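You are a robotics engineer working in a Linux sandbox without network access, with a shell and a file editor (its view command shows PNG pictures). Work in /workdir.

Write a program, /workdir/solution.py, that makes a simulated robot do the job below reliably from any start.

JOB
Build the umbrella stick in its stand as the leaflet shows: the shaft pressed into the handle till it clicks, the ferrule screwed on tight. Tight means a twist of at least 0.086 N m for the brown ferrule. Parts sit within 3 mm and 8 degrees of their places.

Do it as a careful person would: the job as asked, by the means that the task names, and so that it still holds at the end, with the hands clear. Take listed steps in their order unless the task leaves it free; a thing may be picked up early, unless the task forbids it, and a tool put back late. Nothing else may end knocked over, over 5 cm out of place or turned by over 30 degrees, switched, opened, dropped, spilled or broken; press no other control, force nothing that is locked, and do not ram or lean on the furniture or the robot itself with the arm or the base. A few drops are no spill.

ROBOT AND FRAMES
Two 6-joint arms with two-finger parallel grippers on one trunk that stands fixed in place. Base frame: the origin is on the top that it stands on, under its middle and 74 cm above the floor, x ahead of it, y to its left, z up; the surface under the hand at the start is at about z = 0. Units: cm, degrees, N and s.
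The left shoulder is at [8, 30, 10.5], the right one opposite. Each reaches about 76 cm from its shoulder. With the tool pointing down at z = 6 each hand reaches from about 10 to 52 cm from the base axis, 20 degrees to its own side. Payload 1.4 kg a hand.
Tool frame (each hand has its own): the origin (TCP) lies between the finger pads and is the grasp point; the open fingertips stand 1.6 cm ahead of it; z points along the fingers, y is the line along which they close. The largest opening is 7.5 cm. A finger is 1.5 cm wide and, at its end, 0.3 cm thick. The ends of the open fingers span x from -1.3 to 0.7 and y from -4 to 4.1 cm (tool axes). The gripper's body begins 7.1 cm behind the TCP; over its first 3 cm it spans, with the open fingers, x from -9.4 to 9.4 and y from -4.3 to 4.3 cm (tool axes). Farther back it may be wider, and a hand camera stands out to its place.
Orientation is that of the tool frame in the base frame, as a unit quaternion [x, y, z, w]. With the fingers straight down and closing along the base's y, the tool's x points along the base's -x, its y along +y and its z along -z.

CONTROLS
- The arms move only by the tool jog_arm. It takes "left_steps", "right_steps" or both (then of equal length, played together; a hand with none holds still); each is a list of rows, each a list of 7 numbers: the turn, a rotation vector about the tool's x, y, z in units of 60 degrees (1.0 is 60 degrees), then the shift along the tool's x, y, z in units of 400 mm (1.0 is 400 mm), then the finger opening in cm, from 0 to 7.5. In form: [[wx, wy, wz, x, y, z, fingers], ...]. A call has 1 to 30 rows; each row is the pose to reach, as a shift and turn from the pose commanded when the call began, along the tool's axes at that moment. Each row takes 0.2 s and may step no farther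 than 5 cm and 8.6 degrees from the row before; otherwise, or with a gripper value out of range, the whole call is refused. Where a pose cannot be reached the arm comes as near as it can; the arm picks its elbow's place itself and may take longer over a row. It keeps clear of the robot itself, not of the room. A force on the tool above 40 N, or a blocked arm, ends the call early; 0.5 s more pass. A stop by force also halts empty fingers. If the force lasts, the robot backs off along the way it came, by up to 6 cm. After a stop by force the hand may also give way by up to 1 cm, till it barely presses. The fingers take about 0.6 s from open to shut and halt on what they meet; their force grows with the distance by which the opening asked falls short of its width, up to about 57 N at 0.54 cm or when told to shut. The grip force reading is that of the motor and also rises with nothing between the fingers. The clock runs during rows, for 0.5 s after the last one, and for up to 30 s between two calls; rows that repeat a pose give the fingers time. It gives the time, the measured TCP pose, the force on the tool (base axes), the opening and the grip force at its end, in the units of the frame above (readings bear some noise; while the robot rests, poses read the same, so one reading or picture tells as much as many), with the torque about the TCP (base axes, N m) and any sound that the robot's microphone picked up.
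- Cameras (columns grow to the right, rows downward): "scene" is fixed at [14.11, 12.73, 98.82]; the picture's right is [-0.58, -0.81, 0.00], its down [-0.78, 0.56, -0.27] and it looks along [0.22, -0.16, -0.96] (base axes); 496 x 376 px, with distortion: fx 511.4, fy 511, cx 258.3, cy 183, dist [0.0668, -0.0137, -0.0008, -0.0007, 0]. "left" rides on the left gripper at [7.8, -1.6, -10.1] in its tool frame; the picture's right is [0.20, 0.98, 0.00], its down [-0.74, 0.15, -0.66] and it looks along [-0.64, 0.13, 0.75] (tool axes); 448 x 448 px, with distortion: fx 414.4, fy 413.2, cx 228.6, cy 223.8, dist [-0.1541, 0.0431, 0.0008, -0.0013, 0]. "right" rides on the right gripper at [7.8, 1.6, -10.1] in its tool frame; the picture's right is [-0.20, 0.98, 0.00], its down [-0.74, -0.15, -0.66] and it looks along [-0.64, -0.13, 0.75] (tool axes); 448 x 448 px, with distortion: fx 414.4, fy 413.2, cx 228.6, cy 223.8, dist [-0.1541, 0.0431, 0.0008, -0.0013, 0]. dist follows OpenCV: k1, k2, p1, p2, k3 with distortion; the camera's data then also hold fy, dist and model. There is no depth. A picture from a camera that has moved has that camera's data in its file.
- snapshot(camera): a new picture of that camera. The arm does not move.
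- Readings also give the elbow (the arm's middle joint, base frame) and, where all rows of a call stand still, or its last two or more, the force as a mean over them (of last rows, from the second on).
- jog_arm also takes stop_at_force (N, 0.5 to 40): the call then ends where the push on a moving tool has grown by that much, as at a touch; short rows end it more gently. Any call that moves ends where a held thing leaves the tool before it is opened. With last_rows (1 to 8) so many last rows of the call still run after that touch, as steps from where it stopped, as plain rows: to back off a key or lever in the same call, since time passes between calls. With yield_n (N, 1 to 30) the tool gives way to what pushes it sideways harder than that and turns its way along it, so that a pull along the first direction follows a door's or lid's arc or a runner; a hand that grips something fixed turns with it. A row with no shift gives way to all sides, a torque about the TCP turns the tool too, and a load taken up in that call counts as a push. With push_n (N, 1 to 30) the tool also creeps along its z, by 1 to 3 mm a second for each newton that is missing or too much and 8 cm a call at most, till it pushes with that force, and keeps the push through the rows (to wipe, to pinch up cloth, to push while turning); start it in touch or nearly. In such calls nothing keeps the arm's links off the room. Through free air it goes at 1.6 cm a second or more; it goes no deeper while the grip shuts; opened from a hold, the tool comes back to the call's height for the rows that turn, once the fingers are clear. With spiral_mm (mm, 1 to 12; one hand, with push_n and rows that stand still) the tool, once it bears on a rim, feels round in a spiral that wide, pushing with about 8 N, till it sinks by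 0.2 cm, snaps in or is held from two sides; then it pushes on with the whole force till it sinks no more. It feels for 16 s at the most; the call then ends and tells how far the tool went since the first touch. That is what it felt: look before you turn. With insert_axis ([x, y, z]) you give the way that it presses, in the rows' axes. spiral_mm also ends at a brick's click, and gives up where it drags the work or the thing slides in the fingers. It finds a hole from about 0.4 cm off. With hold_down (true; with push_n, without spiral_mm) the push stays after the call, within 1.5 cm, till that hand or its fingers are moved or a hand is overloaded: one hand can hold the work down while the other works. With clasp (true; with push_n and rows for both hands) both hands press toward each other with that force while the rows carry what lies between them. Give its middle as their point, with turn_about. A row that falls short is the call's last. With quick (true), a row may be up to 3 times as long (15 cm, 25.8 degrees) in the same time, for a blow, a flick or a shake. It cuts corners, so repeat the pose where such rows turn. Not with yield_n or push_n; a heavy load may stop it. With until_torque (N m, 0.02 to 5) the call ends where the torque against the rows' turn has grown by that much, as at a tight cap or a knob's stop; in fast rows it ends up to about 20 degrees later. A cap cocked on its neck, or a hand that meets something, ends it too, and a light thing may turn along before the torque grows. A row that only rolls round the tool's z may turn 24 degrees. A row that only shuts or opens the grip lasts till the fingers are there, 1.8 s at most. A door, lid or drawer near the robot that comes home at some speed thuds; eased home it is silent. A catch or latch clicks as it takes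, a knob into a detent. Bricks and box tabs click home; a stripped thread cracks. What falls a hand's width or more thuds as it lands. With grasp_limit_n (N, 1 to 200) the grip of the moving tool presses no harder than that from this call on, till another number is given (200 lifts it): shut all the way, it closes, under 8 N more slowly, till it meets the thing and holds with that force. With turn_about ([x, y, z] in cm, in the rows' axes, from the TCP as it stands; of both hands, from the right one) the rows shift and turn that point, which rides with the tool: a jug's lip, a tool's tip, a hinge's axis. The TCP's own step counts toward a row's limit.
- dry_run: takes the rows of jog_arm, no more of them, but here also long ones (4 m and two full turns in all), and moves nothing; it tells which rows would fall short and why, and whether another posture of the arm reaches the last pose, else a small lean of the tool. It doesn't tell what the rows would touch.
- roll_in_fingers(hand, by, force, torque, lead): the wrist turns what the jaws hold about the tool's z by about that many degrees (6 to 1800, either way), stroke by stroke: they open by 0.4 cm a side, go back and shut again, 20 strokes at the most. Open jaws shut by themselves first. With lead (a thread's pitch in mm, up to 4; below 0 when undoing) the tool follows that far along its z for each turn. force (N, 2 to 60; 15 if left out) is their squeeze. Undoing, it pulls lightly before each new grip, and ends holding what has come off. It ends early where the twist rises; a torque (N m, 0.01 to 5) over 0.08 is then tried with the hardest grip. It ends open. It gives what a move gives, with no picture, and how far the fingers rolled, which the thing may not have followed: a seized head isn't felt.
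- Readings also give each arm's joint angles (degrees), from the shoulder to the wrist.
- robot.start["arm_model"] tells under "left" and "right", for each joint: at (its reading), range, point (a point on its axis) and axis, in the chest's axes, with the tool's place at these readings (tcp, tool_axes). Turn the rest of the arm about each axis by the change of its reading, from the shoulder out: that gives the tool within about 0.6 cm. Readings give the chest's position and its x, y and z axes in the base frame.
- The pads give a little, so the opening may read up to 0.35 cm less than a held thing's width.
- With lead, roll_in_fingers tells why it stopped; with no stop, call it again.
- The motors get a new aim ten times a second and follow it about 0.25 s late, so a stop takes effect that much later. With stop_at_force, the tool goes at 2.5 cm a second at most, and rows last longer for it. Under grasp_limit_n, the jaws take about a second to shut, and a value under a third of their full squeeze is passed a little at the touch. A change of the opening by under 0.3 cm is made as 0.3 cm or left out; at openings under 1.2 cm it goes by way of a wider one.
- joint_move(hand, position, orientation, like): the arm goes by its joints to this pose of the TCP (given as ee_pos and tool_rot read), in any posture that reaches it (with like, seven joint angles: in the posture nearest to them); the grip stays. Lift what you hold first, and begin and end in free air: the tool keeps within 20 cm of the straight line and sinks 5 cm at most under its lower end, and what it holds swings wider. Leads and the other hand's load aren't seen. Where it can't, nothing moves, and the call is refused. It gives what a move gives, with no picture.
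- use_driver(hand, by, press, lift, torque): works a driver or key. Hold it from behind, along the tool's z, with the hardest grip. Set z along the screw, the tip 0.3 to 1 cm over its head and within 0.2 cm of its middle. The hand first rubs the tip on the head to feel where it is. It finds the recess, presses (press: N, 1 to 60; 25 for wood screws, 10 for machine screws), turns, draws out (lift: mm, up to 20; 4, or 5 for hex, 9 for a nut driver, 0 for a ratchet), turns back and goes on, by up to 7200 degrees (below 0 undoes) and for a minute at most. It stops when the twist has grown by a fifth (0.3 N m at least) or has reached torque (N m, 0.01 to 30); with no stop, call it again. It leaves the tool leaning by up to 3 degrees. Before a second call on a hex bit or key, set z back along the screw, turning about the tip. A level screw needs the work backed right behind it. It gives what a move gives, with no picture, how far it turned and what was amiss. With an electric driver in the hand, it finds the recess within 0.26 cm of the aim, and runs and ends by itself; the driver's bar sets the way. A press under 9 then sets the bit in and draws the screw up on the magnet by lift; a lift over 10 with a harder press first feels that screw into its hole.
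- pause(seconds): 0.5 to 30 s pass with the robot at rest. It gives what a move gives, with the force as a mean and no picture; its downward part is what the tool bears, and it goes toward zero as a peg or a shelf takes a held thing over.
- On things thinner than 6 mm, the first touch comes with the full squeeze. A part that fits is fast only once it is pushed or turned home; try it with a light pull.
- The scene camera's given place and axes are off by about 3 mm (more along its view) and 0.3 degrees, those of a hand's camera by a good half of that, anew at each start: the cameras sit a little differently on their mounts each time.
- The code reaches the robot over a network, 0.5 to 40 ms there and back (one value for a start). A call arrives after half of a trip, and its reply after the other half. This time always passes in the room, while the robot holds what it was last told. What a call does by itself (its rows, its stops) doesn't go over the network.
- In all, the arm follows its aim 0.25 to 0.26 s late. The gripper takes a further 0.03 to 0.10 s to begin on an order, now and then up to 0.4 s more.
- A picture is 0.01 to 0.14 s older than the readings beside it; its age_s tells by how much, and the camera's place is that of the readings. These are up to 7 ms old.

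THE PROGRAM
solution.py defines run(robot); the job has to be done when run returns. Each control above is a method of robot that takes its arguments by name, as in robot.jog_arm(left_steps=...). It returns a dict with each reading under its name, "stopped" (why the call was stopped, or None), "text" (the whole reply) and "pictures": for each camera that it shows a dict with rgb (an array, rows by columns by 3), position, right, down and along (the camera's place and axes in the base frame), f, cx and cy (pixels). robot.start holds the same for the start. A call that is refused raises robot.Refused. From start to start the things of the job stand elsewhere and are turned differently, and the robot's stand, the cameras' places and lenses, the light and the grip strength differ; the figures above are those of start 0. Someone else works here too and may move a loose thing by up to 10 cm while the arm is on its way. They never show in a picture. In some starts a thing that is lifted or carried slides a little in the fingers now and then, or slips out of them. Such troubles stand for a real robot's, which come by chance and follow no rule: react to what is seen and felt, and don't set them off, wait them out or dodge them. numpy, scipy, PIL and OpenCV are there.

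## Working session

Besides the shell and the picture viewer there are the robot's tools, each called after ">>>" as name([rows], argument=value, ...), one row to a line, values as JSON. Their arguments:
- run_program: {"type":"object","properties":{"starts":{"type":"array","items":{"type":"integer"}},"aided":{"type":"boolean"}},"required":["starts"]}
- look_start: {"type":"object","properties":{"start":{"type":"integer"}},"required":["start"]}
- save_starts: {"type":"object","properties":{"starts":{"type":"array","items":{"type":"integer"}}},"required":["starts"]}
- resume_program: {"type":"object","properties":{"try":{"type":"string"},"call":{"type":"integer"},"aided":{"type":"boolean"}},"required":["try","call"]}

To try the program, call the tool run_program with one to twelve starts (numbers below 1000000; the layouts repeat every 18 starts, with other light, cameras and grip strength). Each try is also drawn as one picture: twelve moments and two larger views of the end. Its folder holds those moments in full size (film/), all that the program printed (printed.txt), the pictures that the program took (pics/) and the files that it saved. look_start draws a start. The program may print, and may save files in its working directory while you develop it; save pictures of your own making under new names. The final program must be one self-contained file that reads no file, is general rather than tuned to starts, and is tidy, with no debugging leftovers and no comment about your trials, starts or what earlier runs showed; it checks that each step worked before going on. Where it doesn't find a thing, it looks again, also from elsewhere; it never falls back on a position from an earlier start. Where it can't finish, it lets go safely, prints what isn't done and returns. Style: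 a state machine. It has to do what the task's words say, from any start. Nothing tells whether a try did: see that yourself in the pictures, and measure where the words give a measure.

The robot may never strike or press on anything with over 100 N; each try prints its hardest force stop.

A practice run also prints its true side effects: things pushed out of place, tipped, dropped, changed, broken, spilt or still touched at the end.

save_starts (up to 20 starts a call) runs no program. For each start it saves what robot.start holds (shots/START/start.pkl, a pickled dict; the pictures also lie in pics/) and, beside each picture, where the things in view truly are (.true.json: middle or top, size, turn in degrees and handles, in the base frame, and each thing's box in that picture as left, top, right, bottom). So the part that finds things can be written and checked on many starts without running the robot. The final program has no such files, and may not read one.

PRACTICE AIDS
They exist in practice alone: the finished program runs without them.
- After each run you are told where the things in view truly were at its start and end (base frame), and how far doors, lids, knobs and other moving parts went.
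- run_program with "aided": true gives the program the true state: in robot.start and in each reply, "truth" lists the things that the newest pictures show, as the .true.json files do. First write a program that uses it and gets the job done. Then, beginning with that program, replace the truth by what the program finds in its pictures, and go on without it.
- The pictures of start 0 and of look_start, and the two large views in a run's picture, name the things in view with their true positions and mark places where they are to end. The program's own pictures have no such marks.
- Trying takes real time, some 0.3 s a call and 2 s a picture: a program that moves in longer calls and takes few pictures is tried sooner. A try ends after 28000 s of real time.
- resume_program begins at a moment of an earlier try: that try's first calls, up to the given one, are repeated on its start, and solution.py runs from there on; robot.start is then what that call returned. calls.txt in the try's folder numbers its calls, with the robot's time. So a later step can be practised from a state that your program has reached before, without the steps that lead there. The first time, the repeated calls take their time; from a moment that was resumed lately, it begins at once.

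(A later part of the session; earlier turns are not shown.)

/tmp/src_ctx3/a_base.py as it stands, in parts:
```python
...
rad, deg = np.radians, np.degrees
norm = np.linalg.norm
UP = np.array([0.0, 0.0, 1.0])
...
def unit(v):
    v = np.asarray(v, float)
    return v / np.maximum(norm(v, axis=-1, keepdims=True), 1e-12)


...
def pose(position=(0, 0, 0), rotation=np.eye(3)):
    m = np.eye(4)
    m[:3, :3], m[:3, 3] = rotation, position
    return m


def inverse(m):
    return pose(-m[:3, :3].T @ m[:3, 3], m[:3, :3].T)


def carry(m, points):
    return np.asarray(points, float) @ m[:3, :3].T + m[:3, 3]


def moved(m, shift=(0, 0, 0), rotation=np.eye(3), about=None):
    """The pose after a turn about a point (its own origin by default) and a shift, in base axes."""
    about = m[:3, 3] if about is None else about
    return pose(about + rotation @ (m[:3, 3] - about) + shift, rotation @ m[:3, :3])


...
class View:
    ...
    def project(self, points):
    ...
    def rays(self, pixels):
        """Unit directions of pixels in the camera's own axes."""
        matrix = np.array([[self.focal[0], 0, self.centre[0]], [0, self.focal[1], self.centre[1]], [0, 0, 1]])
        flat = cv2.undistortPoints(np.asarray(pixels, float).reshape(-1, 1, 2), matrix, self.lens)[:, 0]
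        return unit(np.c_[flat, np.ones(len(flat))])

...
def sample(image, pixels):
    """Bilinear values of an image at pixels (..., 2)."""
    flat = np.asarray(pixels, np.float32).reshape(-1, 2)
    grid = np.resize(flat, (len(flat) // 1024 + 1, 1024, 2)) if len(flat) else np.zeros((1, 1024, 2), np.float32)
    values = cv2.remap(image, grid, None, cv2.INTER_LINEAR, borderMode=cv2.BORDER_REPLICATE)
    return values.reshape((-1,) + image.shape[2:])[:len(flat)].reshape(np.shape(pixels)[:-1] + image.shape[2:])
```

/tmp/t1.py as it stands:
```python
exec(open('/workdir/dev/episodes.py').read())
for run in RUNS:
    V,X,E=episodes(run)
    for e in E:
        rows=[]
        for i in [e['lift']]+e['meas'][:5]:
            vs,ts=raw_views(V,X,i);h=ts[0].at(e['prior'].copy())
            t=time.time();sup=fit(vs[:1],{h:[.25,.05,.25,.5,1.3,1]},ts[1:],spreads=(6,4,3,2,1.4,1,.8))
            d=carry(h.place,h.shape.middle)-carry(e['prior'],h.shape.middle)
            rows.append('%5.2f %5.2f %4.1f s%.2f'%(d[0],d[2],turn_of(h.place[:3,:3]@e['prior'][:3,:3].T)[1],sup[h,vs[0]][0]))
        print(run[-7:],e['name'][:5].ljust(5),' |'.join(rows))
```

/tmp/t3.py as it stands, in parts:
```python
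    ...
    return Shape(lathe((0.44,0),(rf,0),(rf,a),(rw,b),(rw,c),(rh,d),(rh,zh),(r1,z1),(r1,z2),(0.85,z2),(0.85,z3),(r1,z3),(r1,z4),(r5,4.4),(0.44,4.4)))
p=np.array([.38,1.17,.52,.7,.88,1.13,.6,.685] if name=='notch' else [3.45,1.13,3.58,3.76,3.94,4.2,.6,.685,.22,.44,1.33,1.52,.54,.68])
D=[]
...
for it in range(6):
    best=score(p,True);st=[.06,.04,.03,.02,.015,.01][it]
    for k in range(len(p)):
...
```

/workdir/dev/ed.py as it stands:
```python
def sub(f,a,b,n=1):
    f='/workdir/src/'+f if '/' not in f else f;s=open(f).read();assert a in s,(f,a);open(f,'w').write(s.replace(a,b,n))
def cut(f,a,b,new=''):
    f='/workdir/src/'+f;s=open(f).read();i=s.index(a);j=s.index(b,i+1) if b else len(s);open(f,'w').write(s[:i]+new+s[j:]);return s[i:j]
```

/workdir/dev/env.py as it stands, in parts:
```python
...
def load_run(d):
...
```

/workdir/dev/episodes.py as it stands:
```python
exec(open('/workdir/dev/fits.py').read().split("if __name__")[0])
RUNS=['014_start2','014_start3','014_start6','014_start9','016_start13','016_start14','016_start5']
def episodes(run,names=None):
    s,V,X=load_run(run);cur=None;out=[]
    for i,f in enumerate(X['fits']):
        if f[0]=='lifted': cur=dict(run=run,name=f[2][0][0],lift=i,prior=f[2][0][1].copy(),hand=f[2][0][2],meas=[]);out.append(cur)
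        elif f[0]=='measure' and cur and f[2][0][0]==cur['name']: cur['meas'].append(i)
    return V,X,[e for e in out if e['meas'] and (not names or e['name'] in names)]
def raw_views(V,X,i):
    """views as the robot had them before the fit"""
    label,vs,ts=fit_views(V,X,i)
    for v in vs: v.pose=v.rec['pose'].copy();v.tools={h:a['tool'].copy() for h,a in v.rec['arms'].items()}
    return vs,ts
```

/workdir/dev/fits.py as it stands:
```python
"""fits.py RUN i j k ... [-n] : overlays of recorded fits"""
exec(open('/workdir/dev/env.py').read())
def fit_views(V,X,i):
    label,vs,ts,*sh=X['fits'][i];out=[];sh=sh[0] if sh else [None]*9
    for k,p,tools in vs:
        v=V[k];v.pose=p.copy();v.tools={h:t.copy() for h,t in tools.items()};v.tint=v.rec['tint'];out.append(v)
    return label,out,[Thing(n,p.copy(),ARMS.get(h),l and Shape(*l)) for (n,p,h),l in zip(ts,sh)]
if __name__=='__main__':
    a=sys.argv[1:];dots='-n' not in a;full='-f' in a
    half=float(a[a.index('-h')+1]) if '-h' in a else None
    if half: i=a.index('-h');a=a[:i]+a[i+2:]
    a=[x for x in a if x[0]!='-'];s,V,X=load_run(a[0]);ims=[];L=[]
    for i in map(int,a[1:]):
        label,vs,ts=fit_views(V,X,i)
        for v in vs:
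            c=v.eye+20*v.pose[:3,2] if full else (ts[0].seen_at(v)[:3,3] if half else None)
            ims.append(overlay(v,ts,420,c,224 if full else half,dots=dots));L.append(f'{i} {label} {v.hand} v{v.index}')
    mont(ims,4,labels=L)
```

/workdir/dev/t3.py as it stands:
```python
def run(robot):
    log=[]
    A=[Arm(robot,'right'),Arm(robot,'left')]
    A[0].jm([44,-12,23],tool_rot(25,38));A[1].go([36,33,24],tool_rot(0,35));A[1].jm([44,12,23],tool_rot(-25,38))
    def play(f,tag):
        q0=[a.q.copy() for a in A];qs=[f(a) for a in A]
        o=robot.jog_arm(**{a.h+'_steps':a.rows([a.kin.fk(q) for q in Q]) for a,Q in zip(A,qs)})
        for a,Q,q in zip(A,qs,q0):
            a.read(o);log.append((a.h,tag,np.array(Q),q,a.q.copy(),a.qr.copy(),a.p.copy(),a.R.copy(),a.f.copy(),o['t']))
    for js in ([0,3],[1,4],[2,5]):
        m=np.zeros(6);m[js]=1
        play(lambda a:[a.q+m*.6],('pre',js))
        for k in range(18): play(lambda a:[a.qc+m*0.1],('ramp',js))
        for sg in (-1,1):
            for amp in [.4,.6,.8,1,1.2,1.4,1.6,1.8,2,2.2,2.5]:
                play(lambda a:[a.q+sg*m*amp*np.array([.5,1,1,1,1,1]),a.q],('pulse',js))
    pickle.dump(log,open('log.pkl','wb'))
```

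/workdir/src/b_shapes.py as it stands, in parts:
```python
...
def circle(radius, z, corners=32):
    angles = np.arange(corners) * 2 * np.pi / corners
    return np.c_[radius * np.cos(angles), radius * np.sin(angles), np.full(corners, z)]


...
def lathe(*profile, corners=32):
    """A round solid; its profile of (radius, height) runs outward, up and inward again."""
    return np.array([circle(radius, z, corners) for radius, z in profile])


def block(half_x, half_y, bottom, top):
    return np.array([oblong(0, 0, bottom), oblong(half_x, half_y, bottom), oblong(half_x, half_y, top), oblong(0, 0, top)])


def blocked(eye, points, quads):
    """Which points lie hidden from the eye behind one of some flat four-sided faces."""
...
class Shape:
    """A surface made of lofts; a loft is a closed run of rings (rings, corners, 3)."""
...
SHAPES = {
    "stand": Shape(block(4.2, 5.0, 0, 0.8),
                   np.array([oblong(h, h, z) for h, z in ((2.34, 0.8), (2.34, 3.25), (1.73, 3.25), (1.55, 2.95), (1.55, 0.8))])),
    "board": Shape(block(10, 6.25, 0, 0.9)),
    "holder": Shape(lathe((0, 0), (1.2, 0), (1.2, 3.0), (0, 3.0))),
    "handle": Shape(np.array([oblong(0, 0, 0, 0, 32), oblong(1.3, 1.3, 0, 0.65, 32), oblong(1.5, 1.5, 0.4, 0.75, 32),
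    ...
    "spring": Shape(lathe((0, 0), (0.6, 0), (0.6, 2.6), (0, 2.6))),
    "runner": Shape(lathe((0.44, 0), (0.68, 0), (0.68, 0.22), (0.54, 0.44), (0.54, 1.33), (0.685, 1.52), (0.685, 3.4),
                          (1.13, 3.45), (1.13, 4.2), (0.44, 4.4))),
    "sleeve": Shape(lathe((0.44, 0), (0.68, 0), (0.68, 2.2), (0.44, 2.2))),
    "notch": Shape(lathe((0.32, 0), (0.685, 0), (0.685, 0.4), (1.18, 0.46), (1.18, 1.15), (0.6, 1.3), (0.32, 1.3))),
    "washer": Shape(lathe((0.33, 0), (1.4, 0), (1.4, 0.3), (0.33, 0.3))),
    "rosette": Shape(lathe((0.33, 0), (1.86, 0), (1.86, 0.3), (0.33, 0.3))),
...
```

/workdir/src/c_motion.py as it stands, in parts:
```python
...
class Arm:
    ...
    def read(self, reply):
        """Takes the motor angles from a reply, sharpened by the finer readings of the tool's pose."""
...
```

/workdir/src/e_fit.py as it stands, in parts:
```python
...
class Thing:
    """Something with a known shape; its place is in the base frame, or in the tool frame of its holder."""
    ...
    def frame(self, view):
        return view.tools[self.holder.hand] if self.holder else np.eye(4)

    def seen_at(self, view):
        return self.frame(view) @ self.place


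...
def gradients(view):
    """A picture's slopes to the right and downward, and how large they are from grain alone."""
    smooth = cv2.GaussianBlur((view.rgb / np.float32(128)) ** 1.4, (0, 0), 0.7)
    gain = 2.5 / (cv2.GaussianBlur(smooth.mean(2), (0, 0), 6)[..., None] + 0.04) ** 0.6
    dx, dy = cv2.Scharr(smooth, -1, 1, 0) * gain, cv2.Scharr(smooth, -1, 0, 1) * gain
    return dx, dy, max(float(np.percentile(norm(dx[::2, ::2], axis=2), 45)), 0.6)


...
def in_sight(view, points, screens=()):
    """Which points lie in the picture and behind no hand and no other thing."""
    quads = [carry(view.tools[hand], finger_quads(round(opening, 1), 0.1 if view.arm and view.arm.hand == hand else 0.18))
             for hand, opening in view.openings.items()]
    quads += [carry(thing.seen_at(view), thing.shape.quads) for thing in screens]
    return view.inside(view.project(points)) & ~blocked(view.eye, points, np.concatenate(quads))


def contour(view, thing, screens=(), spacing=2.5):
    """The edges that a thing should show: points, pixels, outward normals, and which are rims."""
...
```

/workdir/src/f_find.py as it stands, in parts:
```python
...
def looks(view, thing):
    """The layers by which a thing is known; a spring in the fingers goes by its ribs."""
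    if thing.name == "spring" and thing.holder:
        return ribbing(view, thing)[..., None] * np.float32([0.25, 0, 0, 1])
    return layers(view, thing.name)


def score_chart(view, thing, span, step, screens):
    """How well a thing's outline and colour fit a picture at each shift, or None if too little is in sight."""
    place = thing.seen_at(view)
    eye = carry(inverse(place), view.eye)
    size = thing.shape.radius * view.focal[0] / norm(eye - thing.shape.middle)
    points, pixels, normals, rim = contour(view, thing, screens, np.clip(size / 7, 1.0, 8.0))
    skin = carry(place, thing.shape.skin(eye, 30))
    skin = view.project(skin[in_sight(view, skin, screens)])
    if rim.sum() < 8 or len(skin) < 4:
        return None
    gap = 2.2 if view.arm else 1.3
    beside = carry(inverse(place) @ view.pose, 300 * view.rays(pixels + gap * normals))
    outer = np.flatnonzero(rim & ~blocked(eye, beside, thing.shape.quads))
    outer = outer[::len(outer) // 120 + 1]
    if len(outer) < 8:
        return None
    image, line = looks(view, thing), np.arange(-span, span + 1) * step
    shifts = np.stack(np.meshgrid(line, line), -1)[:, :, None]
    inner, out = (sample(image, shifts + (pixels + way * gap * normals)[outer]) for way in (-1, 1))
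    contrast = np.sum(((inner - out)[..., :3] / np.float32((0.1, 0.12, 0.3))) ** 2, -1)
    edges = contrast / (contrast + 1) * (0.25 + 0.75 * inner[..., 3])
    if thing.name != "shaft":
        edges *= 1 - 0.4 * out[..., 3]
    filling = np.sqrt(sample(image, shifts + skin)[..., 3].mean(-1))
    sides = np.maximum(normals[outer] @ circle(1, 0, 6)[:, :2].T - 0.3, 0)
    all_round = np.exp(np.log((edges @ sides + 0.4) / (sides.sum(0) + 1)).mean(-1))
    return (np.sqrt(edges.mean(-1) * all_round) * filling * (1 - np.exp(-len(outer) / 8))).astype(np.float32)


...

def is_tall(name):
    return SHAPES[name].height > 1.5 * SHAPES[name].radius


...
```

View /workdir/v/a.png

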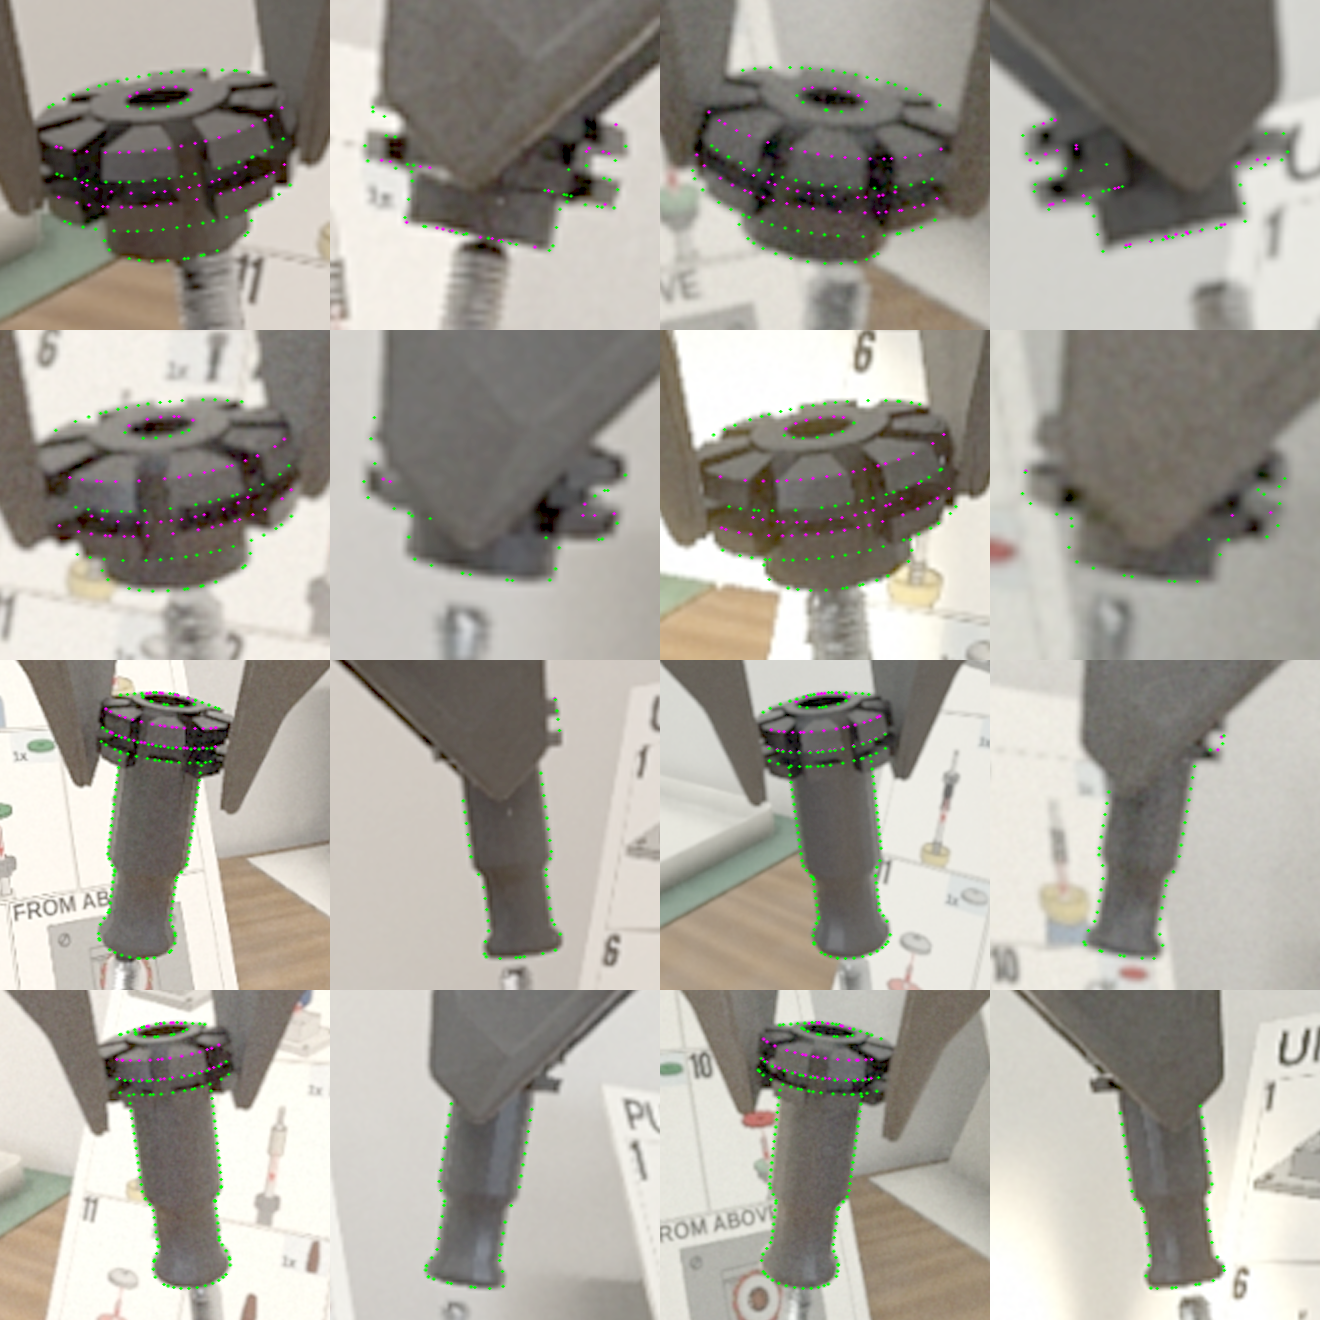

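```bash
cd /workdir; sed -i 's/\[3.45,1.13,3.58,3.76,3.94,4.2,.6,.685,.22,.44,1.33,1.52,.54,.68\]/[3.6,1.11,3.6,3.8,4.0,4.26,.68,.685,.13,.45,1.3,1.57,.54,.68]/; s/st=\[.06,.04,.03,.02,.015,.01\]/st=[.03,.03,.02,.02,.015,.01]/' /tmp/t3.py; python3 /tmp/t3.py runner
```

```text
0 0.4535 [3.6, 1.11, 3.6, 3.8, 3.97, 4.23, 0.65, 0.685, 0.16, 0.42, 1.3, 1.57, 0.54, 0.68]
1 0.4755 [3.6, 1.11, 3.63, 3.8, 3.94, 4.23, 0.62, 0.685, 0.16, 0.45, 1.3, 1.57, 0.54, 0.68]
2 0.4971 [3.6, 1.11, 3.65, 3.8, 3.92, 4.23, 0.6, 0.685, 0.16, 0.45, 1.3, 1.59, 0.54, 0.68]
3 0.5179 [3.62, 1.11, 3.67, 3.82, 3.9, 4.23, 0.58, 0.685, 0.18, 0.43, 1.3, 1.59, 0.54, 0.68]
4 0.5206 [3.635, 1.11, 3.67, 3.82, 3.9, 4.23, 0.565, 0.685, 0.165, 0.445, 1.3, 1.575, 0.54, 0.68]
5 0.5231 [3.645, 1.11, 3.67, 3.82, 3.9, 4.23, 0.565, 0.685, 0.155, 0.445, 1.3, 1.575, 0.54, 0.68]
```

View /workdir/v/a.png

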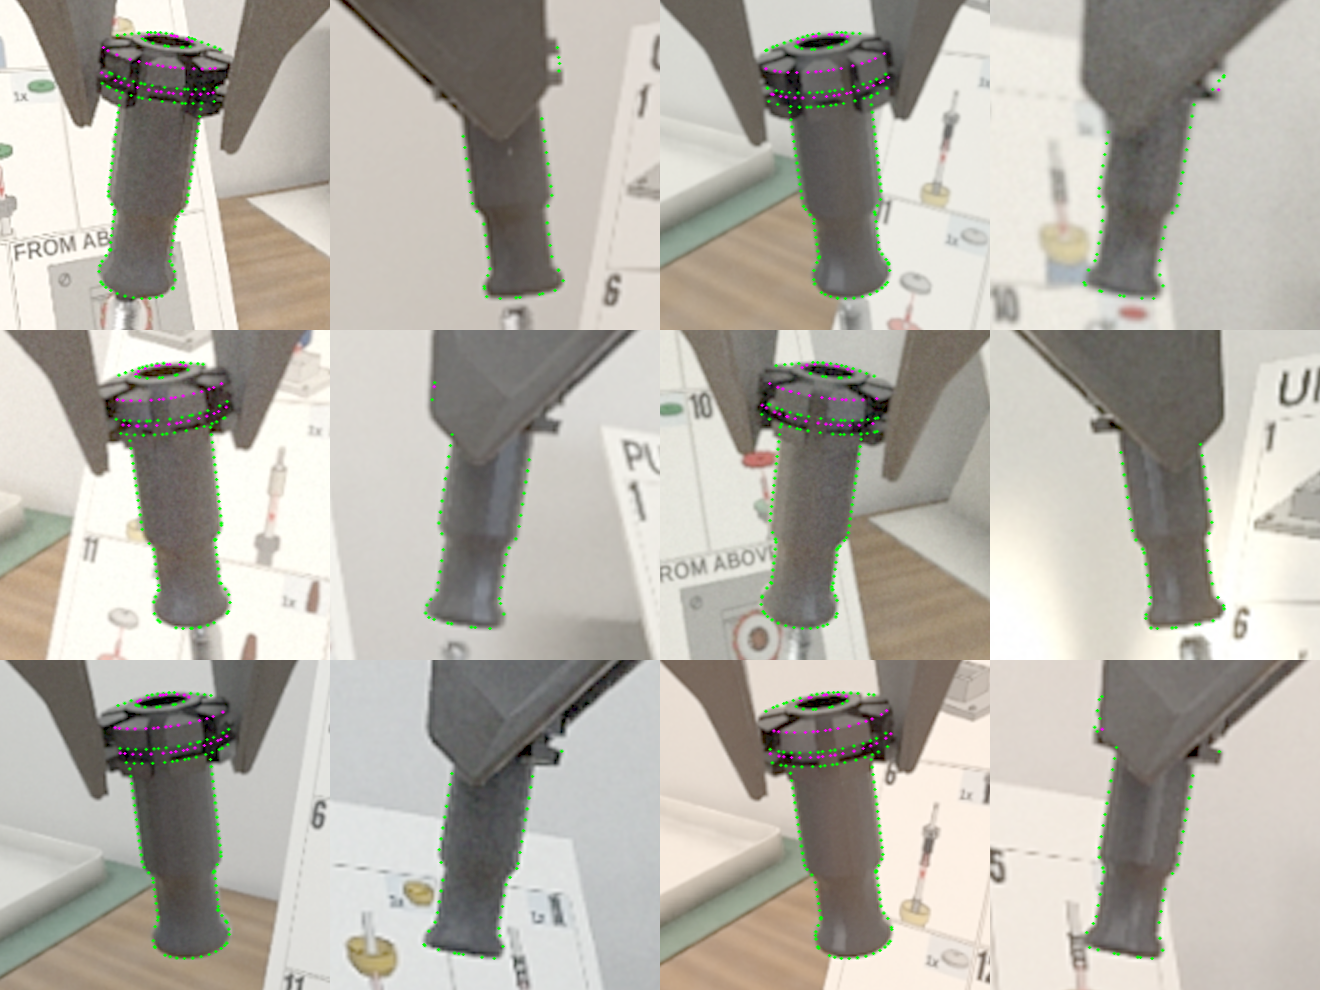

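```bash
cd /workdir; python3 - <<'E'
exec(open('dev/ed.py').read())
cut('b_shapes.py','    "runner": Shape','    "sleeve": Shape','''    "runner": Shape(lathe((0.44, 0), (0.68, 0), (0.68, 0.15), (0.54, 0.45), (0.54, 1.3), (0.685, 1.57),
                          *crown(1.11, 3.45, 3.67, 3.9, 4.23, 4.4), (0.44, 4.4))),
''')
cut('b_shapes.py','    "notch": Shape','    "washer": Shape','''    "notch": Shape(lathe((0.32, 0), (0.685, 0), *crown(1.17, 0.5, 0.71, 0.935, 1.2, 1.3), (0.32, 1.3))),
''')
sub('b_shapes.py','def block(','''def crown(radius, *heights):
    """The profile of two flanges on a hub, with a groove between them."""
    radii = 0.685, radius, radius, 0.85, 0.85, radius, radius, 0.685
    return zip(radii, np.repeat(heights, (2, 2, 2, 1, 1)))


def block(''')
E
python3 /tmp/t1.py | sort -k2,2 -s | grep -e notch -e runne;  python3 dev/fits.py 016_start5 42 43 -f; python3 - <<'E'
exec(open('/workdir/dev/env.py').read())
s,V,X=load_run('016_start5')
for c,st in X['states']:
    if 288<c<309: print(c,st['left'][0],st['left'][1],st['left'][2], X['aims'].get(c,[0,0])[1]-st['left'][0])
E
```

```text
_start2 notch -0.06  0.21 14.5 s0.41 | 0.13 -0.07 15.3 s0.47 |-0.05  0.18 14.6 s0.44 | 0.02  0.08 14.8 s0.49 |-0.25  0.56  5.4 s0.55 |-0.02 -0.01  3.1 s0.61
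_start3 notch  0.33 -0.57  7.5 s0.26 | 0.62 -1.05  6.1 s0.33 | 0.49 -0.87  5.7 s0.30 | 0.44 -0.80  5.7 s0.29 | 0.08 -0.15  3.5 s0.60
_start6 notch -0.29  0.51  3.3 s0.40 | 0.25 -0.62  6.8 s0.37 |-0.07  0.15 13.2 s0.42 | 0.01  0.04 13.6 s0.43 |-0.03  0.10 13.4 s0.43 | 0.01 -0.14  5.0 s0.62
_start9 notch  0.22 -0.36 10.1 s0.33 | 0.09 -0.00 14.5 s0.39 | 0.11 -0.34  6.8 s0.40 | 0.10 -0.16 -0.1 s0.64 | 0.12 -0.19  0.3 s0.64
start14 notch  0.12 -0.01 15.4 s0.45 | 0.13 -0.28  5.6 s0.38 | 0.11 -0.08  3.4 s0.39 | 0.17 -0.15  3.7 s0.43 | 0.24 -0.25  4.1 s0.41 | 0.59 -0.81  4.9 s0.48
start14 notch  0.06 -0.24  0.6 s0.68 | 0.09 -0.14 14.9 s0.40 | 0.05 -0.38  7.3 s0.41 | 0.09 -0.27  0.7 s0.67 |-0.24  0.45  6.4 s0.50
_start5 notch -0.07  0.26 15.1 s0.43 |-0.03  0.20 15.3 s0.43 |-0.16  0.39 14.9 s0.40 |-0.06  0.25 15.1 s0.43 |-0.10  0.31 14.9 s0.34 |-0.08  0.28 15.0 s0.44
_start2 runne -0.18  0.21  1.1 s0.70 |-0.17  0.18  1.2 s0.77 |-0.17  0.18  1.0 s0.80 |-0.17  0.19  1.0 s0.80 |-0.15  0.16  1.2 s0.77 |-0.17  0.20  1.2 s0.76
_start3 runne -0.19  0.31  4.0 s0.58 |-0.29  0.49  5.2 s0.54 |-0.24  0.42  4.9 s0.58 |-0.27  0.44  4.9 s0.53 |-0.24  0.40  4.7 s0.54 | 0.05 -0.25 -0.3 s0.76
_start6 runne -0.08  0.03  0.1 s0.77 |-0.08  0.03  0.2 s0.78 |-0.17  0.12  7.4 s0.57 |-0.07  0.03  0.2 s0.75 |-0.07  0.03  0.1 s0.74 |-0.06  0.01  0.8 s0.73
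_start9 runne -0.07  0.01  0.9 s0.75 |-0.10  0.05  0.9 s0.74 |-0.11  0.06  0.9 s0.71 |-0.09  0.05  1.0 s0.73 |-0.11  0.06  0.8 s0.72 |-0.11  0.07  0.9 s0.73
start14 runne -0.27  0.47  5.0 s0.66 |-0.27  0.49  5.1 s0.72 |-0.29  0.52  5.5 s0.70 |-0.17  0.12  7.2 s0.57 |-0.29  0.53  5.4 s0.74 |-0.29  0.53  5.6 s0.72
_start5 runne -0.44  0.87 12.7 s0.55 |-0.44  0.88 12.7 s0.56 |-0.28  0.60  3.0 s0.68 |-0.44  0.88 12.6 s0.56 |-0.28  0.60  2.9 s0.68 |-0.30  0.65  3.4 s0.68
289 [40.76  8.03 82.27 58.67 87.48 -3.2 ] [-2.3  1.3 -1.4] [-0.04  0.02  0.03] [-0.04  0.59 -0.14 -0.05  0.06 -0.  ]
292 [41.04  5.08 90.9  51.23 88.32 -3.2 ] [ 4.  -3.3  3.4] [ 0.03  0.07 -0.03] [ 0.35 -1.31  0.98 -1.21  0.69  0.1 ]
293 [41.    4.26 96.5  46.07 88.3  -2.97] [ 2.4 -2.7  1.3] [ 0.07  0.04 -0.02] [ 0.06 -0.92  0.62 -0.87  0.06  0.57]
294 [ 41.27   4.16 100.42  41.88  88.32  -2.83] [ 3.2 -2.1  2.2] [ 0.04  0.03 -0.06] [ 0.23 -0.87  1.32 -1.25  0.1   0.52]
295 [ 41.08   3.49 101.61  40.72  88.3   -2.9 ] [ 2.  -2.3  4.7] [0.12 0.1  0.04] [ 0.03 -0.14  1.42 -1.43  0.07 -0.02]
298 [ 41.08   3.59 100.66  42.07  88.29  -2.91] [-2.8  2.8 -1.5] [-0.05 -0.02  0.01] [-0.04  0.83 -0.91  0.61  0.02 -0.07]
299 [ 41.04   3.56 101.62  40.71  88.17  -2.89] [-0.5 -0.9  5.5] [0.14 0.13 0.01] [ 0.01  0.92  1.49 -1.31  0.15 -0.08]
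302 [ 41.01   3.69 100.6   41.99  88.22  -2.9 ] [-2.7  2.1 -2.4] [-0.08 -0.02 -0.02] [ 0.04  0.8  -0.91  0.67  0.89 -0.08]
303 [ 41.21   3.68 101.52  40.67  88.1   -2.89] [-0.2  0.6  8. ] [0.21 0.12 0.03] [ 0.25  0.87  1.56 -1.3   0.26 -0.08]
306 [ 41.13   3.83 100.53  41.93  88.61  -2.9 ] [-2.9  2.6 -1.6] [-0.11 -0.01 -0.02] [-0.05  0.9  -1.11  0.79  0.52 -0.11]
307 [ 41.03   3.8  100.5   41.9   88.51  -2.89] [-1.3  1.1 -1.6] [-0.02 -0.02  0.01] [ 0.04  0.04 -0.12 -0.07  0.14 -0.02]
308 [ 40.74  -6.68 109.58  43.56  88.29  -3.2 ] [ 1.5 -2.9  2.3] [ 0.   -0.11  0.06] [-0.39 -0.99  0.91  0.5  -0.65 -0.53]
```

View /workdir/v/a.png

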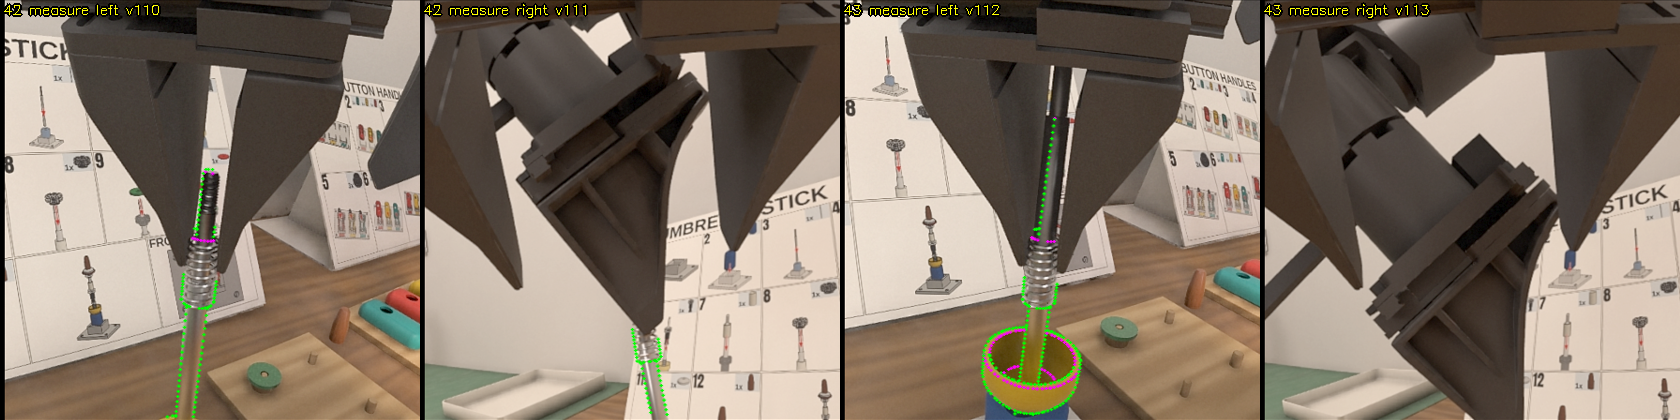

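```bash
cd /workdir; python3 - <<'E'
exec(open('dev/ed.py').read())
cut('f_find.py','def score_chart','def is_tall','''def all_round(edges, normals):
    """The mean of some edges' strengths (..., n), lessened where one side of the outline has none."""
    sides = np.maximum(normals @ circle(1, 0, 6)[:, :2].T - 0.3, 0)
    return np.sqrt(edges.mean(-1) * np.exp(np.log((edges @ sides + 0.4) / (sides.sum(0) + 1)).mean(-1)))


def colour_chart(view, thing, reach, screens):
    """How well a thing's outline and colour fit a picture at shifts of up to `reach` pixels, and the chart's step."""
    place, step = thing.seen_at(view), np.clip(reach / 14, 0.6, 2.2)
    eye = carry(inverse(place), view.eye)
    size = thing.shape.radius * view.focal[0] / norm(eye - thing.shape.middle)
    points, pixels, normals, rim = contour(view, thing, screens, np.clip(size / 7, 1.0, 8.0))
    skin = carry(place, thing.shape.skin(eye, 30))
    skin = view.project(skin[in_sight(view, skin, screens)])
    if rim.sum() < 8 or len(skin) < 4:
        return None
    gap = 2.2 if view.arm else 1.3
    beside = carry(inverse(place) @ view.pose, 300 * view.rays(pixels + gap * normals))
    outer = np.flatnonzero(rim & ~blocked(eye, beside, thing.shape.quads))
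    outer = outer[::len(outer) // 120 + 1]
    if len(outer) < 8:
        return None
    image, line = looks(view, thing), np.arange(-int(reach / step) - 1, int(reach / step) + 2) * step
    shifts = np.stack(np.meshgrid(line, line), -1)[:, :, None]
    inner, out = (sample(image, shifts + (pixels + way * gap * normals)[outer]) for way in (-1, 1))
    contrast = np.sum(((inner - out)[..., :3] / np.float32((0.1, 0.12, 0.3))) ** 2, -1)
    edges = contrast / (contrast + 1) * (0.25 + 0.75 * inner[..., 3])
    if thing.name != "shaft":
        edges *= 1 - 0.4 * out[..., 3]
    filling = np.sqrt(sample(image, shifts + skin)[..., 3].mean(-1))
    return all_round(edges, normals[outer]) * filling * (1 - np.exp(-len(outer) / 8)), step


@functools.lru_cache(4)
def edge_layers(view):
    """How clearly an edge runs through each pixel, for each of twelve directions across it."""
    dx, dy, grain = gradients(view)
    xx, xy, yy = (np.einsum("ijk,ijk->ij", a, b) for a, b in ((dx, dx), (dx, dy), (dy, dy)))
    ways = np.float32(circle(1, 0, 24)[:12, :2])
    across, found = [np.sqrt(abs(c * c * xx + 2 * c * s * xy + s * s * yy)) for c, s in ways], []
    for k, way in enumerate(np.round(1.2 * ways).astype(int)):
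        clean = np.maximum(across[k] - 0.8 * across[k - 6] - np.float32(grain), 0)
        clean *= across[k] >= np.maximum(np.roll(across[k], way, (1, 0)), np.roll(across[k], -way, (1, 0)))
        found.append(cv2.GaussianBlur(cv2.dilate(clean / (clean + np.float32(4 * grain)), None), (0, 0), 0.7))
    return np.array(found)


def edge_chart(view, thing, reach, screens):
    """How well a thing's edges lie on a picture's at shifts of up to `reach` pixels, and the chart's step."""
    _, pixels, normals, _ = contour(view, thing, screens, 4.0)
    if len(pixels) < 10:
        return None
    edges, size = edge_layers(view), (2 * int(reach) + 3,) * 2
    ways = np.round(deg(np.arctan2(normals[:, 1], normals[:, 0])) / 15).astype(int) % 12
    patches = [cv2.getRectSubPix(edges[way], size, tuple(pixel)) for way, pixel in zip(ways, pixels)]
    return all_round(np.dstack(patches), normals), 1.0


def locate(views, thing, reach, screens=(), charting=colour_chart):
    """Shifts a thing, by up to `reach` along each axis, to where the pictures show it best.

    Returns its score there, from 0 to 1, and the views that had it in sight.
    """
    pitch, most = (0.04, 22) if charting is edge_chart else (0.06, 14 if min(reach) else 24)
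    counts = [0 if r == 0 else int(np.clip(r / pitch, 3, most)) for r in reach]
    grid = np.stack(np.meshgrid(*[np.linspace(-1, 1, 2 * n + 1) for n in counts]), -1).reshape(-1, 3)
    scores, used = np.zeros(len(grid)), []
    for view in views:
        middle = carry(thing.seen_at(view), thing.shape.middle)
        if (middle - view.eye) @ view.pose[:3, 2] < 5:
            continue
        shifts = view.project(middle + grid * reach @ thing.frame(view)[:3, :3].T) - view.project(middle)
        chart, step = charting(view, thing, abs(shifts).max(), screens) or (None, None)
        if chart is not None:
            scores += sample(chart.astype(np.float32), shifts / step + len(chart) // 2)
            used.append(view)
    if not used:
        return 0.0, used
    best = np.argmax(scores * (1 - 0.06 * np.sum((grid * np.sign(reach)) ** 2, 1)))
    thing.place = moved(thing.place, grid[best] * reach)
    return scores[best] / len(used), used


''')
E
cat > /tmp/t4.py <<'E'
exec(open('/workdir/dev/episodes.py').read())
rng=np.random.default_rng(0)
def piece(lo,hi):
    r=lambda z:.385 if z<17.23 else .29
    pr=[(0,lo),(r(lo),lo)]+([(.385,17.23),(.29,17.23)] if lo<17.23<hi else [])+[(r(hi),hi),(0,hi)]
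    return Shape(lathe(*pr,corners=24))
for run in RUNS:
    V,X,E=episodes(run)
    for e in E:
        if e['name'] in('handle','shaft'): continue
        rows=[]
        for i in e['meas'][:3]:
            _,vs,ts=fit_views(V,X,i);h,t=ts
            if t.shape is SHAPES['shaft']: t=Thing('shaft',t.place@pose(-UP*3.83),shape=Shape(SHAPES['shaft'].lofts[0]+UP*3.83))
            t.shape.middle=UP*20
            v=vs[0];side=unit(np.cross(UP,carry(t.place,UP*20)-v.eye));r=[]
            for ch in (colour_chart,edge_chart):
                c=ch(v,t,30,[h])
                if c is None: r.append('   --    ');continue
                c,st=c;n=len(c)//2;d=v.project(carry(t.place,UP*20)+np.linspace(-.9,.9,61)[:,None,None]*side+np.linspace(-.2,.2,9)[:,None]*UP)-v.project(carry(t.place,UP*20));line=sample(c.astype(np.float32),d/st+n).max(1)
                off=abs(np.linspace(-.9,.9,61));r.append('%.2f/%.2f'%(line[off<.12].max(),line[off>.2].max()))
            rows.append(' '.join(r))
        print(run[-7:],e['name'][:5].ljust(5),' | '.join(rows))
E
time python3 /tmp/t4.py
```

```text
_start2 cup   0.63/0.38 0.68/0.42 | 0.63/0.38 0.72/0.47 | 0.65/0.41 0.72/0.46
_start2 sprin 0.68/0.39 0.69/0.36 | 0.73/0.44 0.76/0.41 | 0.73/0.46 0.80/0.41
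_start2 runne 0.60/0.39 0.70/0.42 | 0.61/0.47 0.65/0.54 | 0.63/0.39 0.69/0.48
_start2 sleev 0.62/0.39 0.60/0.40 | 0.63/0.42 0.62/0.44 | 0.67/0.41 0.60/0.40
_start2 notch 0.71/0.47 0.67/0.36 | 0.71/0.42 0.75/0.42 | 0.73/0.44 0.77/0.44
_start2 washe 0.55/0.43 0.54/0.37 | 0.53/0.43 0.55/0.38 | 0.53/0.44 0.56/0.38
_start2 roset 0.43/0.31 0.48/0.29 | 0.43/0.33 0.54/0.35 | 0.42/0.33 0.54/0.36
_start2 cap   0.38/0.29 0.52/0.35 | 0.38/0.31 0.48/0.33 | 0.36/0.29 0.49/0.32
_start2 ferru 0.38/0.29 0.46/0.32 | 0.36/0.28 0.45/0.30 | 0.36/0.26 0.46/0.34
_start3 cup   0.66/0.40 0.61/0.30 | 0.69/0.43 0.64/0.34 | 0.70/0.43 0.63/0.31
_start3 sprin 0.67/0.41 0.67/0.37 | 0.67/0.41 0.74/0.51 | 0.58/0.37 0.68/0.45
_start3 runne 0.59/0.41 0.71/0.42 | 0.59/0.44 0.77/0.51 | 0.56/0.47 0.75/0.45
_start3 sleev 0.63/0.42 0.59/0.33 | 0.61/0.38 0.59/0.35 | 0.65/0.41 0.62/0.35
_start3 notch 0.66/0.41 0.61/0.33 | 0.57/0.45 0.60/0.31 | 0.57/0.47 0.58/0.32
_start3 washe 0.55/0.40 0.46/0.30 | 0.53/0.41 0.44/0.29 | 0.52/0.41 0.43/0.28
_start3 roset 0.40/0.28 0.47/0.35 | 0.38/0.29 0.46/0.32 | 0.35/0.30 0.43/0.34
_start3 cap   0.33/0.26 0.38/0.24 | 0.31/0.28 0.33/0.22 | 0.34/0.30 0.33/0.27
_start3 ferru 0.33/0.29 0.37/0.28 | 0.34/0.29 0.35/0.28 | 0.38/0.33 0.36/0.28
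_start6 cup   0.61/0.44 0.62/0.42 | 0.61/0.43 0.70/0.46 | 0.64/0.44 0.71/0.45
_start6 sprin 0.71/0.42 0.59/0.35 | 0.72/0.39 0.64/0.34 | 0.72/0.36 0.75/0.36
_start6 runne 0.69/0.50 0.66/0.41 | 0.84/0.54 0.78/0.47 | 0.85/0.58 0.73/0.44
_start6 sleev 0.63/0.45 0.62/0.38 | 0.65/0.38 0.63/0.43 | 0.61/0.40 0.70/0.45
_start6 notch 0.72/0.44 0.65/0.38 | 0.68/0.46 0.72/0.39 | 0.73/0.43 0.70/0.36
_start6 washe 0.52/0.42 0.52/0.38 | 0.52/0.39 0.56/0.40 | 0.50/0.41 0.51/0.42
_start6 roset 0.41/0.32 0.44/0.33 | 0.37/0.31 0.42/0.31 | 0.37/0.31 0.43/0.31
_start6 cap   0.35/0.29 0.48/0.35 | 0.35/0.30 0.44/0.31 | 0.30/0.28 0.36/0.36
_start6 ferru 0.43/0.33 0.50/0.34 | 0.39/0.32 0.46/0.37 | 0.35/0.33 0.42/0.32
_start9 cup   0.71/0.46 0.67/0.38 | 0.70/0.47 0.67/0.41 | 0.74/0.48 0.66/0.41
_start9 sprin 0.59/0.44 0.62/0.35 | 0.59/0.43 0.64/0.32 | 0.61/0.44 0.62/0.36
_start9 runne 0.57/0.47 0.63/0.42 | 0.67/0.50 0.62/0.40 | 0.68/0.52 0.65/0.45
_start9 sleev 0.71/0.45 0.64/0.39 | 0.71/0.43 0.67/0.38 | 0.72/0.44 0.68/0.38
_start9 notch 0.73/0.44 0.60/0.40 | 0.70/0.44 0.59/0.41 | 0.61/0.40 0.62/0.36
_start9 washe 0.51/0.47 0.49/0.36 | 0.49/0.47 0.46/0.33 | 0.46/0.49 0.47/0.34
_start9 roset 0.40/0.35 0.47/0.37 | 0.38/0.34 0.46/0.34 | 0.41/0.37 0.45/0.32
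_start9 cap   0.33/0.32 0.40/0.32 | 0.32/0.32 0.37/0.30 | 0.34/0.34 0.32/0.29
_start9 ferru 0.29/0.31 0.39/0.29 | 0.32/0.36 0.38/0.29 | 0.33/0.37 0.40/0.33
start13 cup   0.50/0.40 0.70/0.44 | 0.63/0.46 0.77/0.41 | 0.62/0.47 0.77/0.43
start13 sprin    --     0.40/0.71 |    --     0.73/0.42 |    --     0.77/0.45
start14 cup   0.72/0.50 0.77/0.61 | 0.70/0.41 0.77/0.38 | 0.74/0.46 0.78/0.54
start14 cup   0.76/0.40 0.77/0.40 | 0.78/0.48 0.79/0.51 | 0.80/0.50 0.76/0.50
start14 sprin    --     0.71/0.39 |    --     0.75/0.48 |    --     0.74/0.51
start14 runne    --     0.67/0.50 |    --     0.74/0.54 |    --     0.74/0.53
start14 sleev    --     0.72/0.47 |    --     0.70/0.41 |    --     0.68/0.41
start14 notch    --     0.69/0.49 |    --     0.72/0.41 |    --     0.72/0.38
start14 notch    --     0.76/0.41 |    --     0.73/0.45 |    --     0.74/0.42
start14 washe 0.74/0.45 0.64/0.40 |    --     0.64/0.40 |    --     0.64/0.34
start14 roset 0.52/0.32 0.70/0.36 | 0.64/0.31 0.70/0.36 | 0.69/0.28 0.70/0.36
start14 cap   0.25/0.21 0.65/0.41 | 0.39/0.19 0.58/0.28 | 0.41/0.26 0.58/0.30
_start5 cup   0.63/0.44 0.72/0.45 | 0.77/0.48 0.81/0.45 | 0.78/0.47 0.80/0.44
_start5 sprin    --     0.76/0.41 |    --     0.77/0.45 |    --     0.79/0.44
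_start5 runne    --     0.70/0.51 |    --     0.74/0.51 |    --     0.68/0.50
_start5 sleev    --     0.48/0.73 |    --     0.47/0.73 |    --     0.49/0.67
_start5 notch    --     0.72/0.47 |    --     0.57/0.39 |    --     0.54/0.38
_start5 washe 0.62/0.47 0.64/0.44 |    --     0.52/0.37 |    --     0.50/0.38
_start5 roset 0.45/0.28 0.69/0.37 | 0.44/0.33 0.58/0.33 | 0.45/0.32 0.55/0.34
_start5 cap   0.21/0.22 0.59/0.47 | 0.38/0.31 0.54/0.37 | 0.29/0.26 0.52/0.37
_start5 ferru 0.39/0.34 0.63/0.43 | 0.45/0.27 0.61/0.43 | 0.38/0.28 0.54/0.35
real	0m16.921s
user	0m18.414s
sys	0m0.571s
```

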